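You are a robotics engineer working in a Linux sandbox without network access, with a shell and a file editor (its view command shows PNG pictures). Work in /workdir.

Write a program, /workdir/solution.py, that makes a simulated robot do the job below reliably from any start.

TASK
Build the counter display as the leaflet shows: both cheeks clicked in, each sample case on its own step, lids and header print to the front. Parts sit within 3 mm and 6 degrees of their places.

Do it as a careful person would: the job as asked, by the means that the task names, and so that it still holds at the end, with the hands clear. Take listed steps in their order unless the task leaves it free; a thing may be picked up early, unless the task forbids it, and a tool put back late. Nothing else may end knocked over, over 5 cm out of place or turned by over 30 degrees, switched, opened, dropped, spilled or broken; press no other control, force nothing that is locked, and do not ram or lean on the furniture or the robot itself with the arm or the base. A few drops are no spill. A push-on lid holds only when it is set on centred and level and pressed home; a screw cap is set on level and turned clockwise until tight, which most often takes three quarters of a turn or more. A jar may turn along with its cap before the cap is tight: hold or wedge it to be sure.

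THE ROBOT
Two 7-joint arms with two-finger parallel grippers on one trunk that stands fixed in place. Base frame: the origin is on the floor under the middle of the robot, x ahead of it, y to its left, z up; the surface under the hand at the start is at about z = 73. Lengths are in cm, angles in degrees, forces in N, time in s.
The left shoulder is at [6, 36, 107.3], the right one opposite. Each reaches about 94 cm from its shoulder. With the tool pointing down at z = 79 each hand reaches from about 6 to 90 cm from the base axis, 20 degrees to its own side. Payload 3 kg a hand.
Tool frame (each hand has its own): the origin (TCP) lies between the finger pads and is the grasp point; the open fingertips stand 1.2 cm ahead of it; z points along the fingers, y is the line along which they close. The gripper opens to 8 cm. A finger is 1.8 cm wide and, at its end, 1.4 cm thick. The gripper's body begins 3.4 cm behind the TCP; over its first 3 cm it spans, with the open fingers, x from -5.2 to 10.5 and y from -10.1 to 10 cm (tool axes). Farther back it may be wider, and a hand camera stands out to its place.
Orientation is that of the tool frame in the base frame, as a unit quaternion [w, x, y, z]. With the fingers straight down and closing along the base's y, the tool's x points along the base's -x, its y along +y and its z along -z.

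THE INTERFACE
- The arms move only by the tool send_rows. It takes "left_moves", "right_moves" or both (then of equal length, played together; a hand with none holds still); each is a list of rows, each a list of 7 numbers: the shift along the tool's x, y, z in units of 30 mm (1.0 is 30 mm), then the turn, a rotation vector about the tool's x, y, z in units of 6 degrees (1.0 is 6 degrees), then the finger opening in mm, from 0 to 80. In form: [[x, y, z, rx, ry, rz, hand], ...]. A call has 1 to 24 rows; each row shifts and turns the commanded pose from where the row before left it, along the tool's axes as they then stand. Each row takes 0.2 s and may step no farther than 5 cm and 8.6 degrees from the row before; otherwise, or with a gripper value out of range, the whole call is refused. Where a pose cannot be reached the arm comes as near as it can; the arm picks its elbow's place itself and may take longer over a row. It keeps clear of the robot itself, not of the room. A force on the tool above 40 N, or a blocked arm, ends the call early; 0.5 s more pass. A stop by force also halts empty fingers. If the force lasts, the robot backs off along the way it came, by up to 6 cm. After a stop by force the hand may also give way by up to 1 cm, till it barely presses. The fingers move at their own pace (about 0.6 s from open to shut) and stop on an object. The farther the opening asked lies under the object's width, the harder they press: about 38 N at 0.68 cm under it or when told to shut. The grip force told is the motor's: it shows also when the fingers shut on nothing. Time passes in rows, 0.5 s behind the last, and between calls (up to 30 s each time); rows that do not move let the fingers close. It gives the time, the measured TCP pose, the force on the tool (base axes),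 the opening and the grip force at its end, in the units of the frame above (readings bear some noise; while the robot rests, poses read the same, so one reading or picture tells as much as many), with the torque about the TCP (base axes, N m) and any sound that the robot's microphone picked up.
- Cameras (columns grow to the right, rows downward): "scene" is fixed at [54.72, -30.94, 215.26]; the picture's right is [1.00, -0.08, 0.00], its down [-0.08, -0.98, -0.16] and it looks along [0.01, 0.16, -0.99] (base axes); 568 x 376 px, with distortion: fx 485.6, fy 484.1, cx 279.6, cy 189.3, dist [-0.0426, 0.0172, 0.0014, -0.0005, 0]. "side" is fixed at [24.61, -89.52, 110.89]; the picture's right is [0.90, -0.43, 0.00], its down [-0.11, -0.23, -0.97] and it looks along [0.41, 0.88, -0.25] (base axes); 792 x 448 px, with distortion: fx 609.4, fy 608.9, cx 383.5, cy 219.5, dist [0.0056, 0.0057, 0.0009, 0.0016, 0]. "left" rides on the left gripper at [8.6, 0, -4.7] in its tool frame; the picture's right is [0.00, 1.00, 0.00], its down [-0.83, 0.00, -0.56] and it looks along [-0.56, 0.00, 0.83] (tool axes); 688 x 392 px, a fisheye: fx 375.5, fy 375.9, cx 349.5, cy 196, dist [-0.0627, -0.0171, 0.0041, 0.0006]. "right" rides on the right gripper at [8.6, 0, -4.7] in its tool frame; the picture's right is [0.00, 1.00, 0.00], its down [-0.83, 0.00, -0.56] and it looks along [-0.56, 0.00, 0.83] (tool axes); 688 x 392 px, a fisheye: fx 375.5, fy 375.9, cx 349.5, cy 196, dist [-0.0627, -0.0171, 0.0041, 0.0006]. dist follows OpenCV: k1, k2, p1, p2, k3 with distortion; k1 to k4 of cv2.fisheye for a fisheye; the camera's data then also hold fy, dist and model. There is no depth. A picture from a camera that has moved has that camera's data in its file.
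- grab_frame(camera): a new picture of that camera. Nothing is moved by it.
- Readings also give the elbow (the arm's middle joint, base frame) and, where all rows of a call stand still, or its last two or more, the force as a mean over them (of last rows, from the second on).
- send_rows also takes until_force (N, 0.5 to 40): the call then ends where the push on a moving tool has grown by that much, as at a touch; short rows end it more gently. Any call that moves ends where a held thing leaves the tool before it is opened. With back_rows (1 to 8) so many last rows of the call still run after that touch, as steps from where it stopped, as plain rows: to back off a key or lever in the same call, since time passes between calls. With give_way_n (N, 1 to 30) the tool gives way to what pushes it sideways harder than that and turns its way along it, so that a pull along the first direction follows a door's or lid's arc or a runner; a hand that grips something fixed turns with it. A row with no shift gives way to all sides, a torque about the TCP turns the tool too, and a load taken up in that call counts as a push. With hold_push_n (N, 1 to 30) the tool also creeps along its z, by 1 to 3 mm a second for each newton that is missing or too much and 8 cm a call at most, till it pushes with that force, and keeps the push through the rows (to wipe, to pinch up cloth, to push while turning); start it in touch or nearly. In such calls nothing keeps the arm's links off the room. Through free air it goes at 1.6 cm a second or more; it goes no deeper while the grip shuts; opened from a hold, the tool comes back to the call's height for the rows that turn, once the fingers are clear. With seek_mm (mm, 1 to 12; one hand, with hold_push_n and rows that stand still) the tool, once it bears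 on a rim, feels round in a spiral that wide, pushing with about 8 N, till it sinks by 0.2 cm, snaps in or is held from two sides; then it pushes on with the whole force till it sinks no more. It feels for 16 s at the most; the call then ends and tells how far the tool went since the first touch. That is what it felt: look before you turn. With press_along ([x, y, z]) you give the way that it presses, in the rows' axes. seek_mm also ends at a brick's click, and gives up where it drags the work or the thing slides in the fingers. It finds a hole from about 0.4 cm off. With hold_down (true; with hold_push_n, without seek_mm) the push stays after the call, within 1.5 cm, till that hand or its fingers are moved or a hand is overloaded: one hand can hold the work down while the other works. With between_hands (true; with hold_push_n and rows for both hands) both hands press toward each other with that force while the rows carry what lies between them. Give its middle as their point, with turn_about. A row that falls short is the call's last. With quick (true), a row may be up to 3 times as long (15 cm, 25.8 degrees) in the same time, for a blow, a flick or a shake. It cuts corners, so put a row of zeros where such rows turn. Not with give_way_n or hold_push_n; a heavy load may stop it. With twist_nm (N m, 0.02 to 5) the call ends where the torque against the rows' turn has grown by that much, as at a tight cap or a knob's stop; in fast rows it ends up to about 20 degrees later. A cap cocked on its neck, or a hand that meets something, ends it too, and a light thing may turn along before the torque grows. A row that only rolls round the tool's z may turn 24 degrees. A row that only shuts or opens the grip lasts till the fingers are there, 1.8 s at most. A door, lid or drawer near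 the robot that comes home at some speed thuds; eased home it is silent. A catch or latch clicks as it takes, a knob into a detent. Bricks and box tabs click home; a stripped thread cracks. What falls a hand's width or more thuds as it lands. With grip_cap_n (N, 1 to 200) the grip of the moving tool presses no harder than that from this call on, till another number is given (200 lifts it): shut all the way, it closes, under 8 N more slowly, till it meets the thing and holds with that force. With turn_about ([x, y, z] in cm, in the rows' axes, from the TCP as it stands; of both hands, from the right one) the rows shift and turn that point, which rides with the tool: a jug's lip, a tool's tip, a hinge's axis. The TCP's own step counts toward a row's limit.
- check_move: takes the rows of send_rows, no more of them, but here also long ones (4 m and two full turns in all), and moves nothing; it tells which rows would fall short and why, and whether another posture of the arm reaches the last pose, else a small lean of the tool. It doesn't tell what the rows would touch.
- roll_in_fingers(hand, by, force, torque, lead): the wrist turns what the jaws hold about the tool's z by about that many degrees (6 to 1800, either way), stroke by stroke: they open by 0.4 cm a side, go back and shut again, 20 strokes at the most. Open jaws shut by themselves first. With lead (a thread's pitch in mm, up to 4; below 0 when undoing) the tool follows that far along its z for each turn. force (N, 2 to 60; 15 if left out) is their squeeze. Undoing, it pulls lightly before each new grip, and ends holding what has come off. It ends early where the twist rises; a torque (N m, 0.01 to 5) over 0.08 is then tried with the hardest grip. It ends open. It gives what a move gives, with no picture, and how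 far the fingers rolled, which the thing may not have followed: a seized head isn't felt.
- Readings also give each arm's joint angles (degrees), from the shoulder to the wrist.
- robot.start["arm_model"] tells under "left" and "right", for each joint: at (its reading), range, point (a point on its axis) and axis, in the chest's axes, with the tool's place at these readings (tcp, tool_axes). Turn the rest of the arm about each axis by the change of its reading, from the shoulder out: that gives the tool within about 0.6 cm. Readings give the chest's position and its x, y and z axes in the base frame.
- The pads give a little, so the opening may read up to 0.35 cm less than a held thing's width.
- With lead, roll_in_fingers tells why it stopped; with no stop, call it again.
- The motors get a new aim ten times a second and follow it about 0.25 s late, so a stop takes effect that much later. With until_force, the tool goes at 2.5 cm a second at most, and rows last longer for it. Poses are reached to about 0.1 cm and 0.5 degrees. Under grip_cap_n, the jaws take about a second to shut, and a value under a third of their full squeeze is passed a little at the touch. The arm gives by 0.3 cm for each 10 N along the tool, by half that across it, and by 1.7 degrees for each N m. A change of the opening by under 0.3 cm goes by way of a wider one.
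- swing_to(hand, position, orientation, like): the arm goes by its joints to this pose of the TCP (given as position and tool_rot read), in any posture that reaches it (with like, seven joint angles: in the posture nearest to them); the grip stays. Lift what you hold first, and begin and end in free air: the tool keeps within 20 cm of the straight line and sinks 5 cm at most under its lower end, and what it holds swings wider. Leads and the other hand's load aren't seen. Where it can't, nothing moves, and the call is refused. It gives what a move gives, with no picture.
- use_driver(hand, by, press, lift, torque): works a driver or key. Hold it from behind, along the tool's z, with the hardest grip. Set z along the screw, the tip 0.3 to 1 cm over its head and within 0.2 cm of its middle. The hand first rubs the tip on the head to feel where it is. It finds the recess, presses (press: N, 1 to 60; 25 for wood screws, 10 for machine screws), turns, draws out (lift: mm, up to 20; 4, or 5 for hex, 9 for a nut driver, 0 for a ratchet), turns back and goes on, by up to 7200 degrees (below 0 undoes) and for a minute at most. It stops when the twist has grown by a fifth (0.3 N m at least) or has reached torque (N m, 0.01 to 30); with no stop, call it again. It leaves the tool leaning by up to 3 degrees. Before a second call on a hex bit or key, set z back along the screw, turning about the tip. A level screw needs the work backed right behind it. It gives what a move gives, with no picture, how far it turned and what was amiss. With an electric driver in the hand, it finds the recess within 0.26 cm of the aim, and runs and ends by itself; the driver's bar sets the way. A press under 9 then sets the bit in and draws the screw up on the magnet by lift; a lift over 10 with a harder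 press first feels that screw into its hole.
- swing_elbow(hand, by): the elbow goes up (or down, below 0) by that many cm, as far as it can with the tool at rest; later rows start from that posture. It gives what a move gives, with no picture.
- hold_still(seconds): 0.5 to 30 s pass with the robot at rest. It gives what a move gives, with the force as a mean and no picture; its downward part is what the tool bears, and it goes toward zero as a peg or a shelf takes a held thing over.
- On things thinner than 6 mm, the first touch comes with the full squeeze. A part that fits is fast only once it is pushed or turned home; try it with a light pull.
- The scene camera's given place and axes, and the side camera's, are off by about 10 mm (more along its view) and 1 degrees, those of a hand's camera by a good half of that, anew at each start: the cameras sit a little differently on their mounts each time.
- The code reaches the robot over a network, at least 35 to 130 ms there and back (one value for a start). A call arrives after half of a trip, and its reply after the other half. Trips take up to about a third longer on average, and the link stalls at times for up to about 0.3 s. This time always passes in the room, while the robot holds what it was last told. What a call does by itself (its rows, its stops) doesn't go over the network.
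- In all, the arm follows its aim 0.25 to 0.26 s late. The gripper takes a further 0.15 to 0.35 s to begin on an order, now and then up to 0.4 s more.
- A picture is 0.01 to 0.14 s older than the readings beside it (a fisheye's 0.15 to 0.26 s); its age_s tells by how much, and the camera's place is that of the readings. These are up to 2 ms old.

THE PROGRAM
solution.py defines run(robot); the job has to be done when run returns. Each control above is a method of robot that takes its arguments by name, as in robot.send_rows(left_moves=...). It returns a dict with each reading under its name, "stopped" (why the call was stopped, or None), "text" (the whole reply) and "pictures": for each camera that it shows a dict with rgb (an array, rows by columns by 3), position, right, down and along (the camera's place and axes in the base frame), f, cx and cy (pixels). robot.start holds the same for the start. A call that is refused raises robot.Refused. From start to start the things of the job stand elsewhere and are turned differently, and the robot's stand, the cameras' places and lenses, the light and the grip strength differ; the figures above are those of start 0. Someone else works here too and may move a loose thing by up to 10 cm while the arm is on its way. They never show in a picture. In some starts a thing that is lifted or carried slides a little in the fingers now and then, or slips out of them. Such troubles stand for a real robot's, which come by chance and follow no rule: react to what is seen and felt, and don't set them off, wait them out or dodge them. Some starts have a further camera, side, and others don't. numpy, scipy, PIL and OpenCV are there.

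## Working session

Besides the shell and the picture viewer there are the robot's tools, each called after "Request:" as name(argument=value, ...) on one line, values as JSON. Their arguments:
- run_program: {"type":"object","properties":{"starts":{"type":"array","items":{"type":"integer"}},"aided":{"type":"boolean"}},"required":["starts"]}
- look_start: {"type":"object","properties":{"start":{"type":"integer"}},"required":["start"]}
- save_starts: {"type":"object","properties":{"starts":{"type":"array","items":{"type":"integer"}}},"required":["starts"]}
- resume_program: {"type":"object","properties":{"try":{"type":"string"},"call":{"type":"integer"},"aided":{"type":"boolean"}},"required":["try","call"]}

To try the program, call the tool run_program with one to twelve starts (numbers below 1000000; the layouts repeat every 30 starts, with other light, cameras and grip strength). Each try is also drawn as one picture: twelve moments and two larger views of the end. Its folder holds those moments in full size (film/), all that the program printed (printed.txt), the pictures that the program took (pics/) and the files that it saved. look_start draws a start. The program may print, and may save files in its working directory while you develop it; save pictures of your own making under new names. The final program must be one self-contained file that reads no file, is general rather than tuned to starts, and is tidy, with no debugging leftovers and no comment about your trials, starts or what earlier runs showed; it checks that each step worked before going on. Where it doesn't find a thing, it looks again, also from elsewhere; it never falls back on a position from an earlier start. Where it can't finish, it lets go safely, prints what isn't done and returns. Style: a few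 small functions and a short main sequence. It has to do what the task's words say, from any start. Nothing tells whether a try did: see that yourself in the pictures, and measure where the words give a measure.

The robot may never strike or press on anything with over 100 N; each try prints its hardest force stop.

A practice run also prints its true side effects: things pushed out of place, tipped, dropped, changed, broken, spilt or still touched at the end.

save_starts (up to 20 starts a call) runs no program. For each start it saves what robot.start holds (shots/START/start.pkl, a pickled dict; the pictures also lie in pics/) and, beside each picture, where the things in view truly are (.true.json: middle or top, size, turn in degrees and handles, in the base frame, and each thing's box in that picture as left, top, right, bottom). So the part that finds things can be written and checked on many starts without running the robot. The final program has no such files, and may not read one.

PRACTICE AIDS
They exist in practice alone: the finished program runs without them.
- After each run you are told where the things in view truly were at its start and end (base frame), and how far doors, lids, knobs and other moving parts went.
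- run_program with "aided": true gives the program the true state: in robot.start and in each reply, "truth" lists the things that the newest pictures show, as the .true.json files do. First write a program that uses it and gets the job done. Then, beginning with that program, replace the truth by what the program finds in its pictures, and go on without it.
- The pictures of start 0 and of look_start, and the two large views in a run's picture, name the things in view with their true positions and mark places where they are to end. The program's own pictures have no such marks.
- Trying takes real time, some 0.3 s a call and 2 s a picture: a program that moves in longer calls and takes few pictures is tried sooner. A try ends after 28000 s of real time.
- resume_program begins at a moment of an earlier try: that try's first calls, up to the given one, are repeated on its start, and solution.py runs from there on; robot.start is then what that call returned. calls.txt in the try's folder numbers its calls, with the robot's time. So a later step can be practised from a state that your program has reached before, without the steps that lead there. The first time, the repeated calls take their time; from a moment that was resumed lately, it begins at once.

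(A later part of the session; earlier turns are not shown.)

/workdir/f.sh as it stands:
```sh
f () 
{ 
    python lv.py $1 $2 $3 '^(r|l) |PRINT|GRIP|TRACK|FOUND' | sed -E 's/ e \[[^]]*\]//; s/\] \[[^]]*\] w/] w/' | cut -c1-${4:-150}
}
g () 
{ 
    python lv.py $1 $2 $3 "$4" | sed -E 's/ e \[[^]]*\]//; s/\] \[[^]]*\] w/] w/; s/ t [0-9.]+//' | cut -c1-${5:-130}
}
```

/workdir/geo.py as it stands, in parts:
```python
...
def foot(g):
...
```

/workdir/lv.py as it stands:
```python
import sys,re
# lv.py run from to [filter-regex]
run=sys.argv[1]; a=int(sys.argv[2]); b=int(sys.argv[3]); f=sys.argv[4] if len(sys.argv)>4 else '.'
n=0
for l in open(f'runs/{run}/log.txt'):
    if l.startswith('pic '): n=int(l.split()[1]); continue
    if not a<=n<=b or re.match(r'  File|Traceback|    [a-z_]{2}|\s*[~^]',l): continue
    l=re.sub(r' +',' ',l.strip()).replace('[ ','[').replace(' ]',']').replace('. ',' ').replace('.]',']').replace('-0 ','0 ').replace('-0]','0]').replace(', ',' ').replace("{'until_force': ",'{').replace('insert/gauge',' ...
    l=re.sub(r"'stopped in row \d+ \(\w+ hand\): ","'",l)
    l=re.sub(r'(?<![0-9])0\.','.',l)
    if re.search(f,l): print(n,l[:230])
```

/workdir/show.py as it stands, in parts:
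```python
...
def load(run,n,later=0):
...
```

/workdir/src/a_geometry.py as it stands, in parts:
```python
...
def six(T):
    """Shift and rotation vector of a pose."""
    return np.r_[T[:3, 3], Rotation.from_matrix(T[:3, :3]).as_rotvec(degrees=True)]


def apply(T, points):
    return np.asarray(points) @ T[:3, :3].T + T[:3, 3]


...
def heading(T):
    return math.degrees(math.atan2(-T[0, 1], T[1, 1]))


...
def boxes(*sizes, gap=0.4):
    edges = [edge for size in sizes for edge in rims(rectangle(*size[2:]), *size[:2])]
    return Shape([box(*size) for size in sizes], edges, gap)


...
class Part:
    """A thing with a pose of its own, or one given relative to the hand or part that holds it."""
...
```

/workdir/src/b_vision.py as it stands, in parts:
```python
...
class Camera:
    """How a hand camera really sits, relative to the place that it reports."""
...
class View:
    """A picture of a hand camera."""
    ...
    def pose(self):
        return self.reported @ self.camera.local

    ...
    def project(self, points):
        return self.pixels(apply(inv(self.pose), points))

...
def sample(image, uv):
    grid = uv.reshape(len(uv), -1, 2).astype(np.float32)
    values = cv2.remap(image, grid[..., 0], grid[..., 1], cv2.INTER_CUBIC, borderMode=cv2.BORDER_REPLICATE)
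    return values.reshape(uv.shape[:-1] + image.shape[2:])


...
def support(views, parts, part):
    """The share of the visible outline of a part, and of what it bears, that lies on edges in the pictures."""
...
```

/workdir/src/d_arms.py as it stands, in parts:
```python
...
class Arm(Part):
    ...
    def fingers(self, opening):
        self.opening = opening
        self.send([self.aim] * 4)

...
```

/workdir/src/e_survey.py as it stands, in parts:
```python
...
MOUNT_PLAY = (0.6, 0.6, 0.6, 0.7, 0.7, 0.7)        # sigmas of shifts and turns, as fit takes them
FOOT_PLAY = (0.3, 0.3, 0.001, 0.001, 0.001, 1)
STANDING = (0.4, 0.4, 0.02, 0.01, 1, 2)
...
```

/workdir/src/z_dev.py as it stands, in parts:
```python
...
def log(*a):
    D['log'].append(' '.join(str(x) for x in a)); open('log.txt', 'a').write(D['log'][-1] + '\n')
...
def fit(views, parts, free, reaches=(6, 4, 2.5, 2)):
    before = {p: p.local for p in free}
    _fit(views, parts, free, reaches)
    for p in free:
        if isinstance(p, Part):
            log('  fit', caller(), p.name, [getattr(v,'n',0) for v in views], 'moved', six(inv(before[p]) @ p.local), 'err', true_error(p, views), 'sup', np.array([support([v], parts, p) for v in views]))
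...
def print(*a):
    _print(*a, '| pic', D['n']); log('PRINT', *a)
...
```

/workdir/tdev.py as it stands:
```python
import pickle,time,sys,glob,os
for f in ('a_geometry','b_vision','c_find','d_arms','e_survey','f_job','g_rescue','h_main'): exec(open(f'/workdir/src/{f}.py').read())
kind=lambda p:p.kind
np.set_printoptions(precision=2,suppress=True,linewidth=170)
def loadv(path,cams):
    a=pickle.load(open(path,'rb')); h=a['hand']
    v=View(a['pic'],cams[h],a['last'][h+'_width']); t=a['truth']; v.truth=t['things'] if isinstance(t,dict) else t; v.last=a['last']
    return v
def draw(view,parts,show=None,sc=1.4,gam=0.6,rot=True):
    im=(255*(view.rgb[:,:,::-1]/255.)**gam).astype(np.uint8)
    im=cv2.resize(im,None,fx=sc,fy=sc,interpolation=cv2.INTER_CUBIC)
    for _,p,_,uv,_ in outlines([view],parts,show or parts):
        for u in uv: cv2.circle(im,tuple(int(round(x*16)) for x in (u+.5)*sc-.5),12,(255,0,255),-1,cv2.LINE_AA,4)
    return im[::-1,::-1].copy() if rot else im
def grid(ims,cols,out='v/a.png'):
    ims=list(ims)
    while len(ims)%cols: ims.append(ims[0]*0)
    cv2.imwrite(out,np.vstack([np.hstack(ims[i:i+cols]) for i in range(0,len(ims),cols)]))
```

```bash
cd /workdir; . ./f.sh; g 022_start50 66 106 'set_down|TRACK|PRINT|GRIP' 120 | grep -v 'foot moved' | tail -75
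```

```text
68 r insert/set_down 1 [68.44 -9.79 85.56] F [.2 -.2 -.5] w 2.45
70 TRACK inspect red case moved [-.03 .03 0 0 0 -.63] err [-.11 -.04 0 -.52 0] sup .63
71 TRACK read_face yellow case moved [-.05 .01 .01 0 .44 .16] err [-.13 .03 0 -.06 0] sup .77
71 GRIP yellow case right [0 0 5.7] tips 4.50 lean 0 cpu .2
72 TRACK pick yellow case moved [-.11 -.09 0 0 -.02 .22] err [-.24 -.07 0 .17 0] sup .62
73 r insert/set_down 1 [72.33 -9.71 93.26] F [.4 -.4 -1.0] w 2.47
73 r insert/set_down 1 [72.34 -9.79 92.97] F [.6 .1 -.2] w 2.47
73 r insert/set_down 1 [72.25 -9.88 92.56] F [.7 .0 .6] w 2.47
73 r insert/set_down 18 {4} [72.3 -9.67 87.49] F [.4 .5 .2] w 2.47
73 r insert/set_down 4 [72.3 -9.67 87.5] F [-.9 -1.1 .1] w 3.27
73 r insert/set_down 4 [72.3 -9.67 87.51] F [-.2 .5 .1] w 2.48
73 r insert/set_down 1 [72.3 -9.66 87.95] F [.4 -.3 .0] w 2.48
73 r insert/set_down 11 {2.5} [72.46 -10.26 87.96] F [-.7 .7 .1] w 2.48 ['touch']
73 r insert/set_down 1 [72.41 -9.93 87.59] F [-.8 .9 -1.0] w 2.48
75 TRACK inspect yellow case moved [-.29 .09 0 0 0 -1.32] err [-.29 .09 0 -1.06 0] sup .57
75 GRIP yellow case right [0 0 7.55] tips 6.35 lean 0 cpu 1.2
75 r insert/set_down 1 [72.18 -9.91 88.46] F [-.1 -.6 -.6] w 2.43
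75 r insert/set_down 1 [72.34 -9.69 88.25] F [.2 .5 .4] w 2.43
75 r insert/set_down 1 [72.25 -9.74 87.96] F [.1 .2 .5] w 2.43
75 r insert/set_down 1 {4} [72.31 -9.82 87.94] F [-.1 .9 -.6] w 2.43
75 r insert/set_down 11 {2.5} [72.36 -10.06 88.04] F [-.5 .4 -.8] w 2.43 ['touch']
75 r insert/set_down 1 [72.43 -9.64 87.71] F [-.7 .8 -.3] w 2.43
77 TRACK inspect yellow case moved [-.19 .24 0 0 0 -.78] err [-.23 .05 0 -.56 0] sup .61
77 GRIP yellow case left [0 0 7.69] tips 6.35 lean 10 cpu 1.4
77 l insert/set_down 1 [72.3 -9.52 88.61] F [-.7 .3 -.3] w 2.46
77 l insert/set_down 1 [72.33 -9.5 88.34] F [-.9 -.3 .7] w 2.46
77 l insert/set_down 1 [72.32 -9.53 87.96] F [.4 1.2 .2] w 2.46
77 l insert/set_down 1 {4} [72.21 -9.57 88.15] F [.1 .2 -.8] w 2.46
77 l insert/set_down 12 {2.5} [72.18 -9.48 88.12] F [.0 -.8 -.7] w 2.46 ['touch']
77 l insert/set_down 1 [72.39 -9.8 87.96] F [.1 -.9 .1] w 2.46
77 l insert/set_down 1 [72.44 -9.78 87.92] F [-.8 .2 .1] w 2.46
77 l insert/set_down 1 [72.41 -9.81 87.95] F [-.1 2.8 -.8] w 2.46
79 TRACK inspect yellow case moved [.01 -.05 0 0 0 .29] err [-.22 .21 0 -.25 0] sup .51
80 TRACK read_face green case moved [.02 .09 .01 0 .44 -.05] err [-.14 0 .01 .08 0] sup .80
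80 GRIP green case right [0 0 5.7] tips 4.50 lean 0 cpu .2
81 TRACK pick green case moved [-.02 .02 0 0 -.01 .14] err [-.16 .02 .01 .22 0] sup .56
81 PRINT the green case slipped out of the right hand
89 TRACK read_face green case moved [.04 .04 .01 0 .36 .12] err [-.08 .02 .03 -.39 0] sup .81
89 GRIP green case right [0 0 5.7] tips 4.50 lean 0 cpu .2
90 TRACK pick green case moved [-.13 -.08 0 0 -.03 .15] err [-.21 -.05 .03 -.24 0] sup .69
91 r insert/set_down 1 [76.24 -9.54 95.3] F [.0 .0 .5] w 2.46
91 r insert/set_down 1 [76.26 -9.61 94.84] F [.0 .1 -.4] w 2.46
91 r insert/set_down 1 [76.22 -9.63 94.47] F [.5 -.3 .0] w 2.46
91 r insert/set_down 17 {4} [76.25 -9.62 89.36] F [-.5 .0 -.4] w 2.46
91 r insert/set_down 4 [76.26 -9.64 89.39] F [.8 -.6 -.3] w 3.26
91 r insert/set_down 4 [76.26 -9.64 89.39] F [-.5 1.2 .0] w 2.47
91 r insert/set_down 1 [76.35 -9.61 89.7] F [.0 -.3 -1.1] w 2.47
91 r insert/set_down 11 {2.5} [76.32 -9.93 89.78] F [-.4 -.2 -.7] w 2.47 ['touch']
91 r insert/set_down 1 [76.45 -9.57 89.55] F [-.7 -.2 -.6] w 2.47
91 r insert/set_down 1 [76.42 -9.54 89.49] F [-1.0 .0 -.6] w 2.47
93 TRACK inspect green case moved [-.13 .02 0 0 0 .2] err [-.18 -.05 0 .46 0] sup .69
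94 TRACK read_face blue case moved [-.02 -.07 .01 0 .63 -.79] err [-.16 0 .01 -.12 0] sup .83
94 GRIP blue case right [0 0 5.7] tips 4.50 lean 0 cpu .2
95 TRACK pick blue case moved [-.01 0 0 0 .03 -.13] err [-.16 0 .01 -.25 0] sup .53
96 r insert/set_down 1 [80.21 -9.44 97.29] F [-.1 -.4 -.3] w 2.46
96 r insert/set_down 1 [80.31 -9.69 96.95] F [-.8 .0 .3] w 2.46
96 r insert/set_down 1 [80.22 -9.61 96.53] F [.3 -.7 -1.3] w 2.46
96 r insert/set_down 18 {4} [80.23 -9.59 92.88] F [-.9 .3 .6] w 2.46 ['touch']
98 TRACK gauge blue case moved [0 -.02 -.06 .06 -.01 0] err [.02 .04 -.01 0 0] sup .83
98 r insert/set_down 1 [80.26 -9.53 97.17] F [-.6 .8 -.5] w 2.46
98 r insert/set_down 1 [80.27 -9.55 96.96] F [.2 .6 .1] w 2.46
98 r insert/set_down 1 [80.2 -9.59 96.61] F [-.1 .3 -.4] w 2.46
98 r insert/set_down 18 {4} [80.3 -9.54 91.42] F [.6 -.1 .0] w 2.46
98 r insert/set_down 4 [80.3 -9.54 91.42] F [-.4 -.3 .8] w 3.26
98 r insert/set_down 4 [80.3 -9.54 91.42] F [.3 -.6 .4] w 2.48
98 r insert/set_down 1 [80.28 -9.46 91.83] F [.4 .1 -.6] w 2.48
98 r insert/set_down 12 {2.5} [80.29 -9.58 91.81] F [.4 .2 .3] w 2.47 ['touch']
98 r insert/set_down 1 [80.36 -9.31 91.51] F [-1.1 -2.5 -1.1] w 2.47
100 TRACK inspect blue case moved [-.05 .18 0 0 0 -1.51] err [-.19 -.06 0 -1.31 0] sup .59
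101 TRACK read_face header moved [0 -.37 0 .01 .8 -1.93] err [-.03 .14 .01 -2.17 3] sup .68
101 GRIP header left [0 5.4 12.72] tips 11.40 lean 65 cpu .2
102 TRACK pick header moved [-.67 0 0 0 2.17 .82] err [-.41 .16 .01 -1.35 3] sup .64
104 TRACK gauge header moved [-.01 .27 -1.48 .14 .02 .05] err [-.01 .17 .06 .32 0] sup .83
106 TRACK inspect header moved [0 0 -.03 -.28 .11 -.21] err [-.18 -.04 -.03 -.02 0] sup .83
106 PRINT pics 106 cpu 170
```

```bash
cd /workdir; cat show.py; ls runs | tr '\n' ' '; cat > t40.py <<'E'
# bias of the foot estimate and other parts per run
import re,glob,sys,numpy as np
for run in sorted(sum((glob.glob('runs/'+g) for g in sys.argv[1:]),[])):
    S={}
    for l in open(run+'/log.txt'):
        m=re.match(r'TRACK (\S+) (.*) moved \[(.*?)\] err \[(.*?)\]',l)
        if m:
            k=m[1].split('/')[-1]+':'+m[2].split()[-1]
            S.setdefault(k,[]).append([float(x) for x in m[4].split()][:2])
    print(run[5:],' | '.join(f"{k} {np.median(S[k],0)[0]:+.2f} {np.median(S[k],0)[1]:+.2f}" for k in('gauge:foot','insert:foot','inspect:case','pick:case','pick:lip','gauge:lip') if k in S))
E
python t40.py '01[3-9]*' '020*' '022*'
```

```text
# show.py run cols scale n1 n2 ... : pictures with the outlines as the program believed them when taken
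from tdev import *
def shape_of(n):
    k=n.split()[-1]
    return {'foot':FOOT,'lip':LIP,'case':CASE,'header':HEADER}.get(k) or cheek_shape(1 if 'left' in n else -1)
def load(run,n,later=0):
    a=pickle.load(open(f'runs/{run}/p{n:03d}.pkl','rb')); ps,arms=a['state']
    cam=Camera(); cam.local=arms[a['hand']][2]
    v=View(a['pic'],cam,a['last'][a['hand']+'_width']); v.truth=a['truth']; v.last=a['last']; v.tag=a['tag']; v.n=n
    A={h:Part(h,hand_shape(round(w,1)),T) for h,(T,w,c) in arms.items()}
    for h in A: A[h].camera=cam if h==a['hand'] else None
    P=[Part(nm,shape_of(nm),T) for nm,T,b in ps]
    for p,(nm,T,b) in zip(P,ps):
        if b: p.put(T,P[0] if b=='foot' else A[b])
    return v,P,A
if __name__=='__main__':
    ims=[]
    for n in sys.argv[4:]:
        run=sys.argv[1]
        if ':' in n: run,n=n.split(':')
        plain=n.endswith('p'); v,P,A=load(run,int(n.rstrip('p')))
        im=draw(v,[] if plain else P+[x for x in A.values() if x.camera is None],sc=float(sys.argv[3]))
        cv2.putText(im,f'{run} {n} {v.tag}',(5,15),0,.5,(0,255,255)); ims.append(im)
    grid(ims,int(sys.argv[2]))
005_start4 006_start15 006_start16 006_start2 006_start22 006_start23 006_start7 008_start0 008_start1 008_start14 008_start22 008_start23 008_start28 009_start0 009_start14 009_start17 009_start23 009_start28 009_start9 010_start10 010_start11 010_start12 010_start13 010_start14 010_start2 010_start3 010_start5 010_start7 010_start8 011_start11 011_start12 011_start14 011_start2 011_start3 011_start7 012_start11 013_start11 013_start12 013_start18 013_start19 013_start20 013_start21 013_start24 013_start25 013_start26 013_start27 013_start29 013_start6 014_start18 015_start25 016_start25 017_start25 018_start24 018_start25 019_start25 020_start14 020_start23 020_start29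 020_start7 021_start25 021_start4 022_start32 022_start33 022_start37 022_start42 022_start44 022_start45 022_start48 022_start49 022_start50 022_start53 022_start56 022_start57 013_start11 gauge:foot +0.04 -0.01 | insert:foot +0.06 -0.02 | inspect:case -0.02 -0.01 | pick:case +0.06 -0.01 | pick:lip +0.03 -0.09 | gauge:lip +0.03 -0.01
013_start12 gauge:foot +0.03 +0.06 | insert:foot +0.04 +0.05 | inspect:case -0.01 +0.04 | pick:case +0.04 +0.02 | pick:lip +0.03 -0.02 | gauge:lip +0.02 +0.08
013_start18 gauge:foot -0.11 -0.03 | insert:foot -0.10 -0.07 | inspect:case -0.07 -0.05 | pick:case -0.06 -0.05 | pick:lip -0.05 -0.06 | gauge:lip -0.01 -0.06
013_start19 gauge:foot -0.06 -0.08 | insert:foot -0.04 -0.06 | inspect:case +0.01 -0.07 | pick:case +0.00 -0.13 | pick:lip +0.02 -0.14 | gauge:lip -0.01 -0.06
013_start20 gauge:foot +0.02 +0.00 | insert:foot -0.02 +0.04 | inspect:case +0.02 +0.02 | pick:case +0.01 +0.08 | pick:lip +0.04 -0.07 | gauge:lip +0.02 +0.01
013_start21 gauge:foot -0.05 +0.02 | insert:foot -0.05 +0.03 | inspect:case -0.06 -0.06 | pick:case -0.10 +0.01 | pick:lip -0.10 -0.05 | gauge:lip +0.03 +0.07
013_start24 gauge:foot -0.15 -0.01 | insert:foot -0.15 -0.03 | inspect:case -0.10 -0.03 | pick:case -0.21 -0.02 | pick:lip -0.13 -0.06 | gauge:lip +0.00 +0.07
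013_start25 gauge:foot +0.02 +0.01 | insert:foot -0.03 +0.04 | inspect:case +0.00 +0.07 | pick:case +0.02 +0.05 | pick:lip +0.02 -0.05 | gauge:lip +0.01 +0.19
013_start26 gauge:foot -0.03 +0.01 | pick:lip +9.56 +8.37 | gauge:lip -0.04 +0.09
013_start27 gauge:foot -0.01 -0.04 | insert:foot -0.02 -0.04 | inspect:case -0.03 -0.05 | pick:case -0.03 +0.01 | pick:lip +0.00 -0.09 | gauge:lip +0.01 +0.07
013_start29 gauge:foot -0.15 +0.10 | insert:foot -0.13 +0.04 | inspect:case -0.17 +0.03 | pick:case -0.21 +0.06 | pick:lip -0.18 +0.03 | gauge:lip -0.01 +0.10
013_start6 gauge:foot -0.07 +0.05 | insert:foot -0.07 +0.05 | inspect:case -0.10 -0.04 | pick:case -0.06 +0.00 | pick:lip -0.06 +0.11 | gauge:lip +0.04 +0.08
014_start18 
015_start25 
016_start25 
017_start25 
018_start24 
018_start25 
019_start25 
020_start14 gauge:foot -0.06 -0.01 | pick:lip -0.04 +0.01 | gauge:lip +2.71 -0.69
020_start23 gauge:foot -0.02 +0.04 | insert:foot -0.08 +0.07 | inspect:case -0.15 +0.09 | pick:case -0.07 +0.10 | pick:lip -0.01 +0.01 | gauge:lip -0.04 +0.09
020_start29 gauge:foot -0.15 +0.06 | insert:foot -0.12 +0.03 | inspect:case -0.12 +0.00 | pick:case -0.15 +0.04 | pick:lip -0.14 +0.05 | gauge:lip +0.00 +0.15
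020_start7 gauge:foot -0.07 +0.08 | insert:foot -0.14 +0.04 | inspect:case -0.17 +0.03 | pick:case -0.17 +0.14 | pick:lip -0.07 +0.04 | gauge:lip +0.00 +0.14
022_start32 gauge:foot -0.09 +0.00 | insert:foot -0.09 +0.01 | inspect:case -0.05 -0.05 | pick:case -0.11 -0.01 | pick:lip -0.03 -0.04 | gauge:lip +0.01 +0.02
022_start33 gauge:foot -0.07 +0.07 | insert:foot -0.02 +0.12 | inspect:case -0.10 +0.14 | pick:case -0.13 +0.09 | pick:lip -0.04 +0.01 | gauge:lip -0.02 +0.14
022_start37 gauge:foot -0.02 +0.00 | insert:foot -0.01 -0.01 | inspect:case +0.02 -0.05 | pick:case -0.09 +0.17 | pick:lip +0.00 -0.02 | gauge:lip +0.04 +0.02
022_start42 gauge:foot -0.10 +0.02 | insert:foot -0.07 -0.02 | inspect:case -0.09 +0.01 | pick:case -0.08 +0.03 | pick:lip -0.06 +0.03 | gauge:lip -0.01 +0.03
022_start44 gauge:foot -0.02 +0.05 | insert:foot +0.00 +0.04 | inspect:case -0.07 +0.05 | pick:case -0.08 +0.07 | pick:lip -0.03 -0.01 | gauge:lip +0.01 +0.10
022_start45 gauge:foot +0.05 +0.00 | insert:foot -0.03 +0.07 | inspect:case -0.11 +0.03 | pick:case -0.02 +0.09 | pick:lip +0.08 -0.05 | gauge:lip +0.00 +0.05
022_start48 gauge:foot -0.13 -0.01 | insert:foot -0.16 -0.04 | inspect:case -0.06 -0.04 | pick:case -0.09 -0.01 | pick:lip -0.05 -0.06 | gauge:lip +0.00 +0.03
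022_start49 gauge:foot +0.06 -0.03 | insert:foot -0.05 -0.04 | inspect:case -0.05 -0.05 | pick:case +0.02 +0.04 | pick:lip +0.06 -0.03 | gauge:lip +0.00 +0.12
022_start50 gauge:foot -0.17 +0.01 | insert:foot -0.20 +0.02 | inspect:case -0.19 +0.01 | pick:case -0.17 -0.01 | pick:lip -0.15 +0.05 | gauge:lip -0.01 +0.19
022_start53 gauge:foot -0.04 +0.11 | insert:foot -0.11 +0.08 | inspect:case -0.07 +0.11 | pick:case -0.01 +0.07 | pick:lip -0.10 +0.13 | gauge:lip -0.01 +0.12
022_start56 gauge:foot -0.08 -0.05 | insert:foot -0.08 -0.08 | inspect:case -0.07 -0.07 | pick:case -0.13 +0.02 | pick:lip -0.09 -0.05 | gauge:lip +0.03 +0.02
022_start57 gauge:foot +0.01 -0.07 | insert:foot -0.01 -0.07 | inspect:case +0.02 -0.08 | pick:case -0.03 -0.01 | pick:lip +0.03 -0.08 | gauge:lip +0.02 -0.08
```

```bash
cd /workdir; cat tdev.py | head -50; python show.py 022_start50 2 1 3 5 72p 73p
```

```text
import pickle,time,sys,glob,os
for f in ('a_geometry','b_vision','c_find','d_arms','e_survey','f_job','g_rescue','h_main'): exec(open(f'/workdir/src/{f}.py').read())
kind=lambda p:p.kind
np.set_printoptions(precision=2,suppress=True,linewidth=170)
def loadv(path,cams):
    a=pickle.load(open(path,'rb')); h=a['hand']
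    v=View(a['pic'],cams[h],a['last'][h+'_width']); t=a['truth']; v.truth=t['things'] if isinstance(t,dict) else t; v.last=a['last']
    return v
def draw(view,parts,show=None,sc=1.4,gam=0.6,rot=True):
    im=(255*(view.rgb[:,:,::-1]/255.)**gam).astype(np.uint8)
    im=cv2.resize(im,None,fx=sc,fy=sc,interpolation=cv2.INTER_CUBIC)
    for _,p,_,uv,_ in outlines([view],parts,show or parts):
        for u in uv: cv2.circle(im,tuple(int(round(x*16)) for x in (u+.5)*sc-.5),12,(255,0,255),-1,cv2.LINE_AA,4)
    return im[::-1,::-1].copy() if rot else im
def grid(ims,cols,out='v/a.png'):
    ims=list(ims)
    while len(ims)%cols: ims.append(ims[0]*0)
    cv2.imwrite(out,np.vstack([np.hstack(ims[i:i+cols]) for i in range(0,len(ims),cols)]))
```

View /workdir/v/a.png

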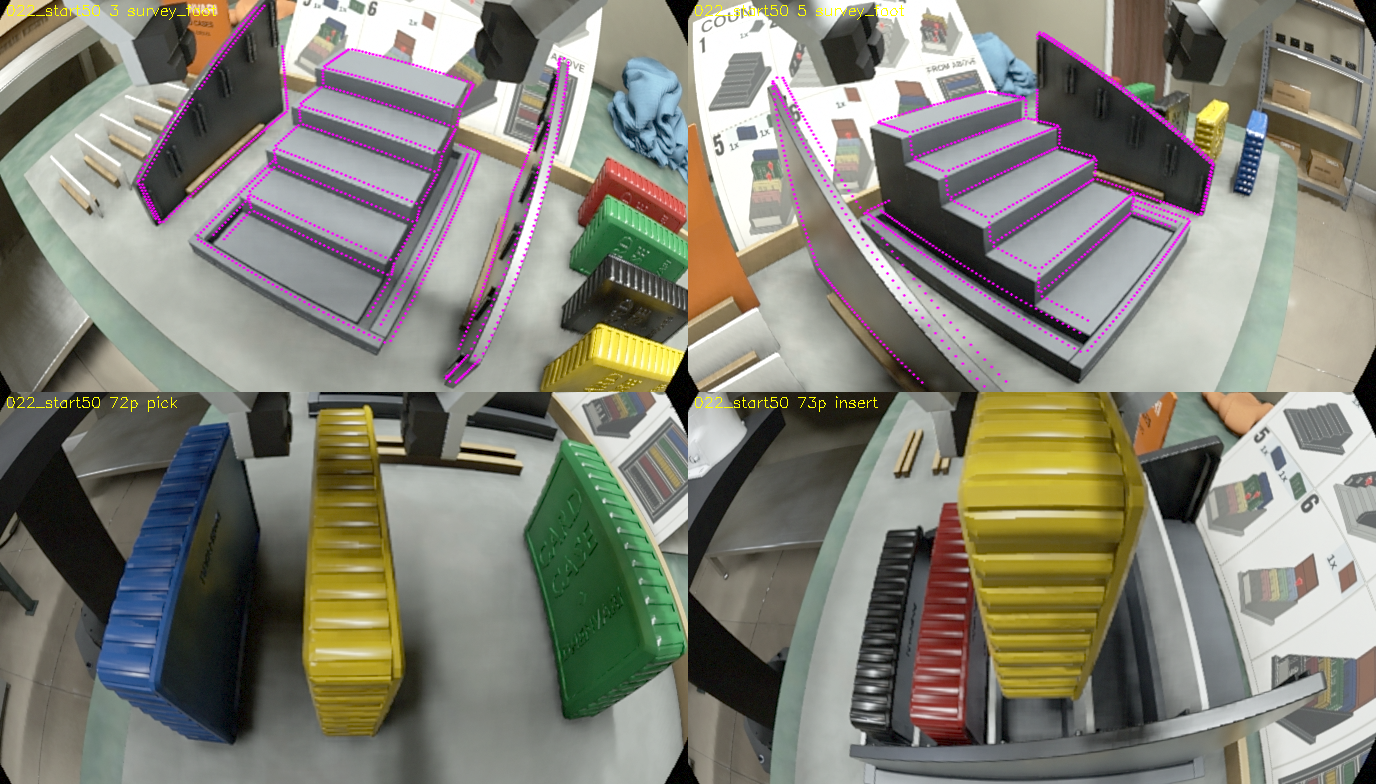

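```bash
cd /workdir; cat > t41.py <<'E'
# per-view foot fit with final calibration: where does each view put the foot?
from show import *
for run in sys.argv[1:]:
    vs=[]
    for n in range(1,13):
        a=pickle.load(open(f'runs/{run}/p{n:03d}.pkl','rb'))
        vs.append(load(run,n)[0])
    v,P,A=load(run,13); cams={h:Camera() for h in('left','right')}
    st=pickle.load(open(f'runs/{run}/p013.pkl','rb'))['state'][1]
    for h in cams: cams[h].local=st[h][2]
    for v in vs: v.camera=cams['left' if v.n==1 or 3<=v.n<=7 else 'right']
    P=P[:3]; foot=P[0]; t=[t for t in vs[2].truth if 'foot' in t['name']][0]; c=np.array(t['centre'])-(0,0,4.9)
    print(run,'err',foot.pose[:3,3]-c,'yaw %.2f'%heading(foot.pose),*[six(cams[h].local) for h in cams])
    F=foot.local
    for v in vs:
        foot.local=F; fit([v],P,{foot:(.5,.5,.5,.01,.01,1)},(2.5,2,2)); print('   ',v.n,'yaw %4.0f'%heading(v.tool),six(inv(F)@foot.local)[[0,1,2,5]],'%.2f'%support([v],P,foot))
    foot.local=pose(c); fit(vs,P,{cams[h]:MOUNT_PLAY for h in cams},(3,2.5,2,2)); print('  at truth',*[six(cams[h].local) for h in cams], '%.3f'%support(vs,P,foot))
    for k in range(3):
        fit(vs,P,{foot:FOOT_PLAY,**{cams[h]:MOUNT_PLAY for h in cams}},(2.5,2,2)); print('  refit',foot.pose[:3,3]-c,*[six(cams[h].local) for h in cams],'%.3f'%support(vs,P,foot))
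E
python t41.py 022_start50 022_start48 020_start29 022_start45
```

```text
022_start50 err [-0.12  0.04 -0.  ] yaw 0.08 [-0.3   0.29  0.38  0.3   0.32  0.29] [ 0.36 -0.28 -0.75  0.31 -0.08  0.56]
    1 yaw   -0 [ 0.23  0.04 -0.33 -0.16] 0.96
    2 yaw   -0 [-0.05 -0.05 -0.02 -0.09] 0.98
    3 yaw   30 [ 0.07 -0.01 -0.09 -0.04] 0.98
    4 yaw    0 [ 0.12 -0.03 -0.05 -0.08] 0.95
    5 yaw  -50 [ 0.05  0.01 -0.07  0.23] 0.98
    6 yaw  -90 [ 0.04 -0.05 -0.06  0.13] 0.93
    7 yaw  -90 [ 0.01 -0.09  0.01  0.01] 0.93
    8 yaw  -30 [-0.06 -0.    0.04 -0.02] 0.98
    9 yaw    0 [-0.    0.   -0.   -0.07] 0.94
    10 yaw   50 [-0.06 -0.02  0.   -0.11] 0.97
    11 yaw   90 [-0.01  0.02  0.06 -0.09] 0.93
    12 yaw   90 [-0.    0.05 -0.   -0.03] 0.90
  at truth [-0.3   0.29  0.38  0.3   0.32  0.29] [ 0.36 -0.28 -0.75  0.31 -0.08  0.56] 0.773
  refit [-0.1   0.04 -0.  ] [-0.12  0.3   0.37  0.3  -0.02  0.35] [ 0.3  -0.29 -0.76  0.28  0.03  0.7 ] 0.938
  refit [-0.1   0.04 -0.  ] [-0.12  0.3   0.37  0.3  -0.03  0.35] [ 0.3  -0.29 -0.76  0.28  0.03  0.7 ] 0.938
  refit [-0.1   0.04 -0.  ] [-0.12  0.3   0.37  0.3  -0.03  0.35] [ 0.3  -0.29 -0.76  0.28  0.03  0.7 ] 0.938
022_start48 err [-0.06  0.01 -0.  ] yaw -0.10 [-0.28 -0.04 -0.42 -0.23  0.27  0.01] [ 0.15 -0.15  0.1  -0.14  0.36  1.14]
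    1 yaw    0 [ 0.11 -0.04 -0.22 -0.  ] 0.96
    2 yaw   -0 [ 0.04 -0.03 -0.01 -0.04] 0.95
    3 yaw   30 [ 0.05  0.04 -0.04  0.02] 0.96
    4 yaw   -0 [ 0.11 -0.   -0.09 -0.05] 0.93
    5 yaw  -50 [-0.02  0.05 -0.04  0.09] 0.97
    6 yaw  -90 [ 0.05 -0.02 -0.1   0.08] 0.95
    7 yaw  -90 [ 0.02 -0.07 -0.08  0.04] 0.91
    8 yaw  -30 [-0.   -0.03 -0.   -0.06] 0.97
    9 yaw   -0 [ 0.06 -0.03 -0.03 -0.06] 0.94
    10 yaw   50 [-0.03 -0.03 -0.   -0.11] 0.96
    11 yaw   90 [ 0.01  0.01 -0.03  0.02] 0.95
    12 yaw   90 [-0.03  0.02 -0.02  0.  ] 0.95
  at truth [-0.28 -0.04 -0.42 -0.23  0.27  0.01] [ 0.15 -0.15  0.1  -0.14  0.36  1.14] 0.918
  refit [-0.05  0.01 -0.  ] [-0.24 -0.01 -0.45 -0.18  0.19 -0.02] [ 0.11 -0.12  0.08 -0.09  0.44  1.12] 0.952
  refit [-0.05  0.01 -0.  ] [-0.24 -0.01 -0.44 -0.18  0.18 -0.01] [ 0.11 -0.12  0.09 -0.09  0.44  1.11] 0.951
  refit [-0.05  0.01 -0.  ] [-0.24 -0.01 -0.44 -0.18  0.18 -0.01] [ 0.11 -0.12  0.09 -0.09  0.44  1.11] 0.951
020_start29 err [-0.1  0.1 -0. ] yaw 0.25 [-0.01 -0.2   0.59 -0.11  0.47 -0.22] [-0.43 -0.11  0.25 -0.14  0.28 -0.28]
    1 yaw    0 [ 0.26  0.12 -0.14 -0.09] 0.96
    2 yaw    0 [-0.2   0.04  0.11 -0.09] 0.96
    3 yaw   30 [ 0.05 -0.04 -0.05 -0.06] 0.95
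    4 yaw    0 [ 0.13 -0.03 -0.13 -0.04] 0.94
    5 yaw  -50 [ 0.04  0.01 -0.1   0.26] 0.95
    6 yaw  -90 [ 0.04 -0.03 -0.06  0.14] 0.90
    7 yaw  -90 [ 0.04 -0.04 -0.01  0.02] 0.91
    8 yaw  -30 [-0.04 -0.01  0.01 -0.02] 0.97
    9 yaw   -0 [ 0.04 -0.01 -0.02 -0.06] 0.95
    10 yaw   50 [-0.08 -0.03  0.03 -0.02] 0.97
    11 yaw   90 [-0.    0.03  0.01  0.02] 0.96
    12 yaw   90 [ 0.    0.04 -0.03 -0.02] 0.95
  at truth [-0.01 -0.2   0.59 -0.11  0.47 -0.22] [-0.43 -0.11  0.25 -0.14  0.28 -0.28] 0.659
  refit [-0.09  0.08 -0.  ] [ 0.18 -0.15  0.57 -0.02  0.1   0.1 ] [-0.33 -0.12  0.23 -0.16  0.08  0.  ] 0.924
  refit [-0.1   0.08 -0.  ] [ 0.18 -0.15  0.57 -0.03  0.1   0.11] [-0.33 -0.12  0.24 -0.16  0.08  0.  ] 0.924
  refit [-0.1   0.08 -0.  ] [ 0.18 -0.16  0.57 -0.03  0.1   0.11] [-0.33 -0.12  0.24 -0.16  0.08  0.  ] 0.924
022_start45 err [ 0.04  0.08 -0.  ] yaw -0.13 [ 0.6  -0.07 -0.02 -0.57 -0.11  0.54] [ 0.27 -0.29 -0.1  -0.41 -0.1   0.  ]
    1 yaw    0 [ 0.06 -0.06 -0.15  0.04] 0.96
    2 yaw   -0 [ 0.05 -0.06 -0.    0.  ] 0.95
    3 yaw   30 [-0.06 -0.   -0.01  0.01] 0.95
    4 yaw    0 [ 0.04 -0.03 -0.02  0.04] 0.92
    5 yaw  -50 [-0.04  0.01  0.02  0.11] 0.97
    6 yaw  -90 [ 0.06 -0.14 -0.08  0.1 ] 0.93
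    7 yaw  -90 [ 0.06 -0.22 -0.19  0.09] 0.93
    8 yaw  -30 [ 0.01 -0.   -0.03 -0.01] 0.97
    9 yaw    0 [ 0.04  0.03 -0.02 -0.02] 0.96
    10 yaw   50 [ 0.   -0.01 -0.01 -0.12] 0.97
    11 yaw   90 [ 0.03  0.03 -0.06  0.05] 0.94
    12 yaw   90 [ 0.03  0.07 -0.02  0.05] 0.95
  at truth [ 0.6  -0.07 -0.02 -0.57 -0.11  0.54] [ 0.27 -0.29 -0.1  -0.41 -0.1   0.  ] 0.852
  refit [ 0.04  0.08 -0.  ] [ 0.61 -0.03 -0.03 -0.48 -0.12  0.48] [ 0.17 -0.27 -0.1  -0.37  0.09 -0.06] 0.907
  refit [ 0.04  0.08 -0.  ] [ 0.62 -0.03 -0.02 -0.48 -0.12  0.48] [ 0.17 -0.27 -0.11 -0.36  0.1  -0.06] 0.905
  refit [ 0.04  0.08 -0.  ] [ 0.62 -0.03 -0.02 -0.48 -0.12  0.48] [ 0.17 -0.27 -0.11 -0.36  0.1  -0.06] 0.906
```

```bash
cd /workdir; cat > t42.py <<'E'
from show import *
ims=[]
for run,n in (('022_start50',4),('022_start50',9),('022_start45',6),('022_start45',11),('022_start50',72),('022_start45',41)):
    v,P,A=load(run,n); st=pickle.load(open(f'runs/{run}/p013.pkl','rb'))['state'][1]; h='left' if A['left'].camera else 'right'
    v.camera.local=st[h][2]; w=v.last[h+'_width']
    F=Part('f',boxes(*[(-0.9,0.9,s*w/2,s*(w/2+1.45),-1.1,1.2) for s in(1,-1)],gap=.25),v.tool); F.shape.creased=True; v.fingers=v.fingers[:1]+(0,0,0,-100)
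    im=draw(v,[F],sc=3,gam=.5); ims.append(im[:330,300:1750])
grid(ims,1)
E
python t42.py
```

```text
(no output)
```

View /workdir/v/a.png

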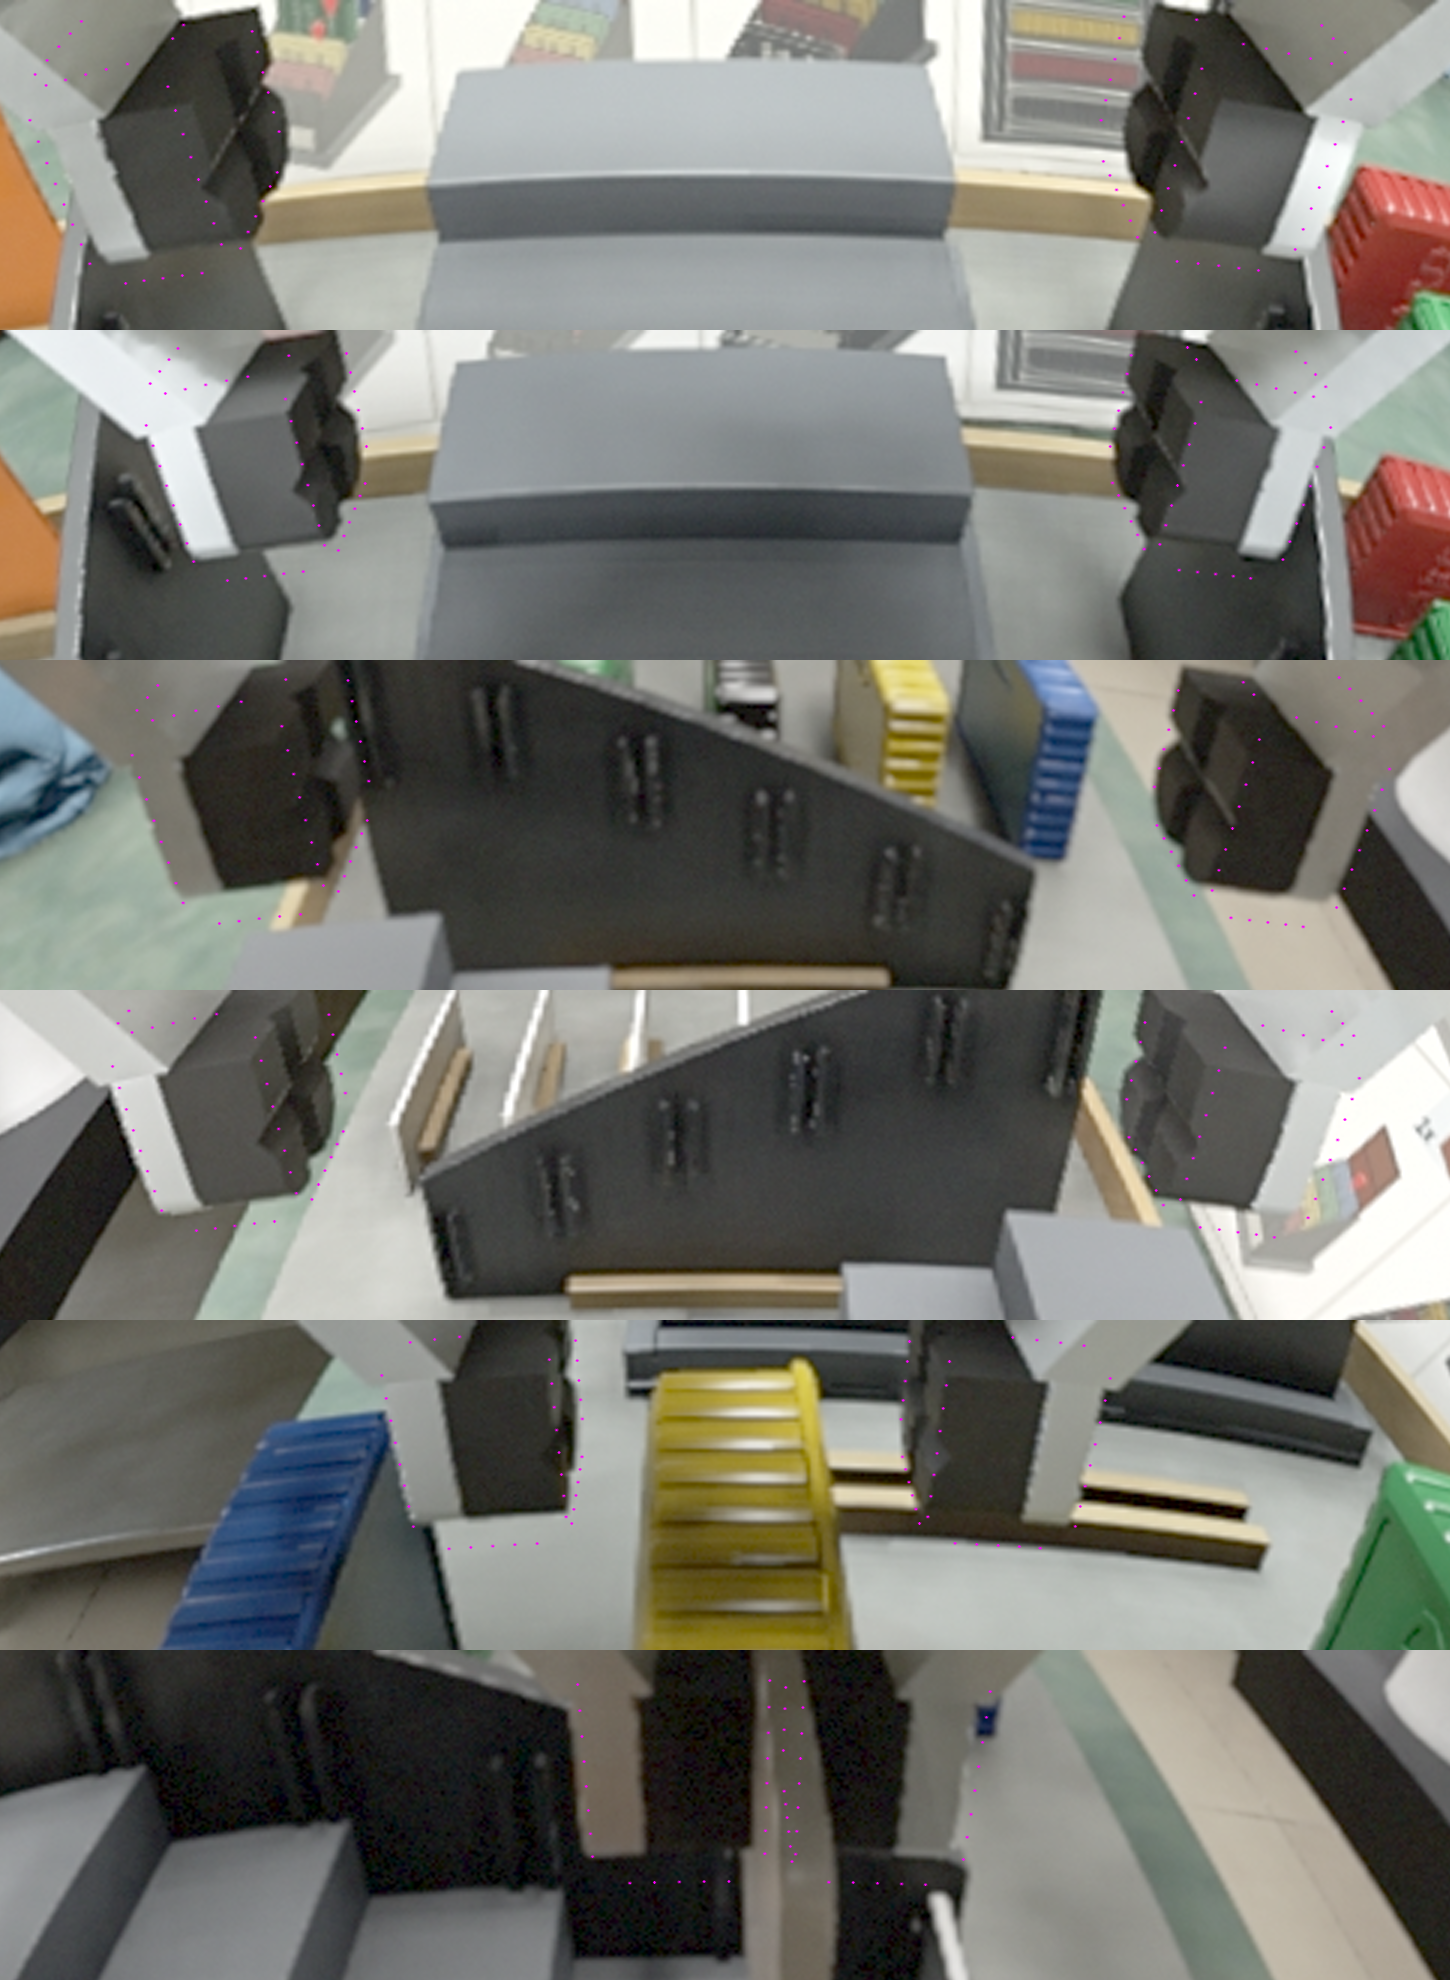

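```bash
cd /workdir; cat > t43.py <<'E'
# recalibrate all saved runs with overview + cheeks; store
from show import *
out={}
for run in [r[5:] for g in('013*','020*','022*') for r in sorted(glob.glob('runs/'+g))]:
    ns=[n for n in range(1,30) if os.path.exists(f'runs/{run}/p{n:03d}.pkl') and pickle.load(open(f'runs/{run}/p{n:03d}.pkl','rb'))['tag']=='survey_foot'][-12:]
    vs=[load(run,n)[0] for n in ns]
    v,P,A=load(run,ns[-1]+1); cams={h:Camera() for h in('left','right')}
    st=pickle.load(open(f'runs/{run}/p{ns[-1]+1:03d}.pkl','rb'))['state'][1]
    for h in cams: cams[h].local=st[h][2]
    for i,v in enumerate(vs): v.camera=cams['left' if i==0 or 2<=i<=6 else 'right']
    P=P[:3]; foot=P[0]; t=[t for t in vs[2].truth if 'foot' in t['name']][0]; c=np.array(t['centre'])-(0,0,4.9)
    e0=(foot.pose[:2,3]-c[:2]); old={h:cams[h].local for h in cams}
    fit(vs,P,{foot:FOOT_PLAY,P[1]:STANDING,P[2]:STANDING,**{cams[h]:MOUNT_PLAY for h in cams}},(2.5,2,2))
    print(run,e0,'%.2f'%heading(foot.pose),foot.pose[:2,3]-c[:2],*[six(inv(old[h])@cams[h].local) for h in cams])
    out[run]=dict(ns=ns,cams={h:cams[h].local for h in cams},parts=[p.pose for p in P],c=c)
pickle.dump(out,open('cal43.pkl','wb'))
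E
python t43.py
cat > t44.py <<'E'
from show import *
C=pickle.load(open('cal43.pkl','rb')); acc={}
y,z=np.meshgrid(np.arange(-.6,2.4,.01),np.arange(-2,1.8,.01))
for run,c in C.items():
    for n in range(1,75):
        f=f'runs/{run}/p{n:03d}.pkl'
        if not os.path.exists(f): continue
        a=pickle.load(open(f,'rb')); h=a['hand']; w=a['last'][h+'_width']
        if not(n in c['ns'] or a['tag']=='pick'): continue
        cam=Camera(); cam.local=c['cams'][h]; v=View(a['pic'],cam,w)
        if w>7.9: w=8
        for x0 in(.4,.65,.9):
            for s in(1,-1):
                im=sample(v.rgb,v.project(apply(v.tool,np.stack([0*y+x0,s*(w/2+y),z],-1))))
                acc.setdefault((w>7,x0),[]).append(np.sqrt(im.clip(0).mean(2)).astype(np.float16))
ims=[]
for k in sorted(acc):
    m=np.mean(np.array(acc[k],np.float32),0); im=cv2.cvtColor((m*16).clip(0,255).astype(np.uint8),cv2.COLOR_GRAY2BGR)
    for t in range(0,300,20): im[:6+6*(t%100==60),t]=(0,0,255)
    for t in range(0,380,20): im[t,:6+6*(t%100==0)]=(0,0,255)
    cv2.putText(im,str(k),(20,370),0,.5,(0,255,255)); ims.append(cv2.resize(im,None,fx=1.5,fy=1.5))
grid(ims,3)
E
python t44.py
```

```text
013_start11 [0.05 0.02] 0.12 [0.04 0.02] [-0.03 -0.04  0.03 -0.06  0.03  0.04] [ 0.01 -0.02 -0.01 -0.03 -0.02  0.01]
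013_start12 [0.02 0.07] 0.07 [0.02 0.07] [ 0.03  0.07 -0.03  0.15 -0.08 -0.07] [-0.06  0.02 -0.    0.05  0.1  -0.05]
013_start18 [-0.06 -0.01] -0.10 [-0.05 -0.02] [ 0.07  0.08 -0.05  0.15 -0.14  0.09] [ 0.07  0.01  0.01  0.02 -0.15  0.07]
013_start19 [-0.   -0.06] 0.01 [-0.01 -0.06] [-0.09  0.07 -0.04  0.15  0.16  0.01] [-0.01 -0.02  0.01 -0.03  0.01 -0.03]
013_start20 [0.03 0.02] 0.06 [0.04 0.03] [-0.02 -0.01  0.02 -0.01  0.04 -0.11] [-0.14  0.02 -0.01  0.04  0.27 -0.05]
013_start21 [-0.04  0.05] -0.01 [-0.04  0.04] [ 0.13  0.05 -0.02  0.1  -0.24  0.11] [ 0.03 -0.02  0.02 -0.03 -0.06  0.11]
013_start24 [-0.11 -0.  ] -0.13 [-0.1  -0.01] [ 0.1   0.12 -0.06  0.21 -0.21  0.11] [-0.01 -0.01  0.03 -0.02  0.01  0.15]
013_start25 [0.01 0.07] 0.05 [0.01 0.07] [-0.02  0.09 -0.04  0.19  0.03  0.01] [-0.04  0.02  0.    0.04  0.08 -0.01]
013_start26 [-0.    0.08] -0.09 [0.   0.07] [ 0.06  0.09 -0.04  0.2  -0.13  0.08] [-0.04  0.    0.    0.01  0.06  0.1 ]
013_start27 [ 0.02 -0.01] 0.17 [ 0.02 -0.  ] [-0.03  0.05  0.    0.12  0.06 -0.02] [-0.06  0.06 -0.02  0.12  0.13 -0.08]
013_start29 [-0.11  0.09] -0.05 [-0.1   0.08] [ 0.23  0.08 -0.07  0.16 -0.45  0.08] [ 0.04  0.01  0.03  0.03 -0.09  0.19]
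013_start6 [-0.04  0.06] -0.10 [-0.03  0.05] [ 0.13  0.08 -0.05  0.16 -0.26  0.15] [ 0.02 -0.01  0.02 -0.03 -0.05  0.17]
020_start14 [-0.02  0.01] 0.04 [-0.02  0.  ] [ 0.03  0.06 -0.05  0.13 -0.07  0.18] [ 0.05 -0.01  0.01 -0.02 -0.12  0.16]
020_start23 [-0.05  0.03] -0.12 [-0.05  0.03] [ 0.03  0.07 -0.04  0.14 -0.07 -0.09] [-0.17 -0.01  0.02 -0.01  0.31 -0.06]
020_start29 [-0.1  0.1] -0.08 [-0.11  0.08] [ 0.18  0.11 -0.07  0.22 -0.36  0.24] [ 0.1  -0.02  0.05 -0.03 -0.21  0.26]
020_start7 [-0.06  0.09] 0.02 [-0.06  0.09] [ 0.06  0.01 -0.01  0.04 -0.14 -0.11] [-0.09 -0.04  0.02 -0.05  0.18 -0.08]
022_start32 [-0.07 -0.  ] -0.18 [-0.05 -0.01] [ 0.08  0.11 -0.08  0.2  -0.14 -0.06] [ 0.01  0.05  0.01  0.1  -0.04 -0.05]
022_start33 [-0.04  0.09] -0.07 [-0.04  0.08] [ 0.12  0.08 -0.05  0.16 -0.23  0.13] [ 0.02  0.03  0.    0.06 -0.05  0.09]
022_start37 [0.01 0.07] 0.11 [0.01 0.07] [ 0.01 -0.04  0.   -0.06 -0.03 -0.05] [-0.04 -0.02  0.   -0.04  0.05  0.03]
022_start42 [-0.06  0.05] -0.03 [-0.06  0.05] [ 0.1   0.04 -0.04  0.08 -0.2   0.06] [-0.01 -0.05  0.03 -0.09  0.02  0.09]
022_start44 [-0.02  0.06] -0.02 [-0.01  0.06] [ 0.1   0.09 -0.06  0.17 -0.19  0.02] [-0.01  0.01  0.01  0.02  0.01  0.06]
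022_start45 [0.04 0.08] 0.04 [0.03 0.07] [-0.03  0.07 -0.03  0.18  0.06 -0.12] [-0.12 -0.    0.01  0.    0.22 -0.1 ]
022_start48 [-0.06  0.01] -0.08 [-0.05  0.01] [ 0.02  0.07 -0.04  0.12 -0.06 -0.05] [-0.03  0.04  0.01  0.07  0.06 -0.02]
022_start49 [0.03 0.04] 0.08 [0.02 0.04] [-0.07 -0.05  0.03 -0.08  0.13 -0.03] [-0.01 -0.04 -0.02 -0.06  0.01 -0.01]
022_start50 [-0.12  0.04] -0.02 [-0.11  0.04] [ 0.15  0.05 -0.06  0.1  -0.31  0.  ] [-0.08 -0.02  0.04 -0.05  0.16  0.09]
022_start53 [-0.05  0.13] -0.00 [-0.05  0.12] [ 0.21  0.05 -0.03  0.09 -0.4   0.02] [-0.04  0.02 -0.    0.05  0.06  0.03]
022_start56 [-0.06 -0.03] -0.09 [-0.05 -0.04] [ 0.08  0.06 -0.02  0.1  -0.13  0.11] [-0.   -0.01  0.01 -0.01 -0.    0.14]
022_start57 [ 0.01 -0.04] 0.05 [ 0.01 -0.03] [-0.08 -0.02  0.01 -0.03  0.16  0.  ] [-0.08 -0.   -0.   -0.01  0.16 -0.01]
```

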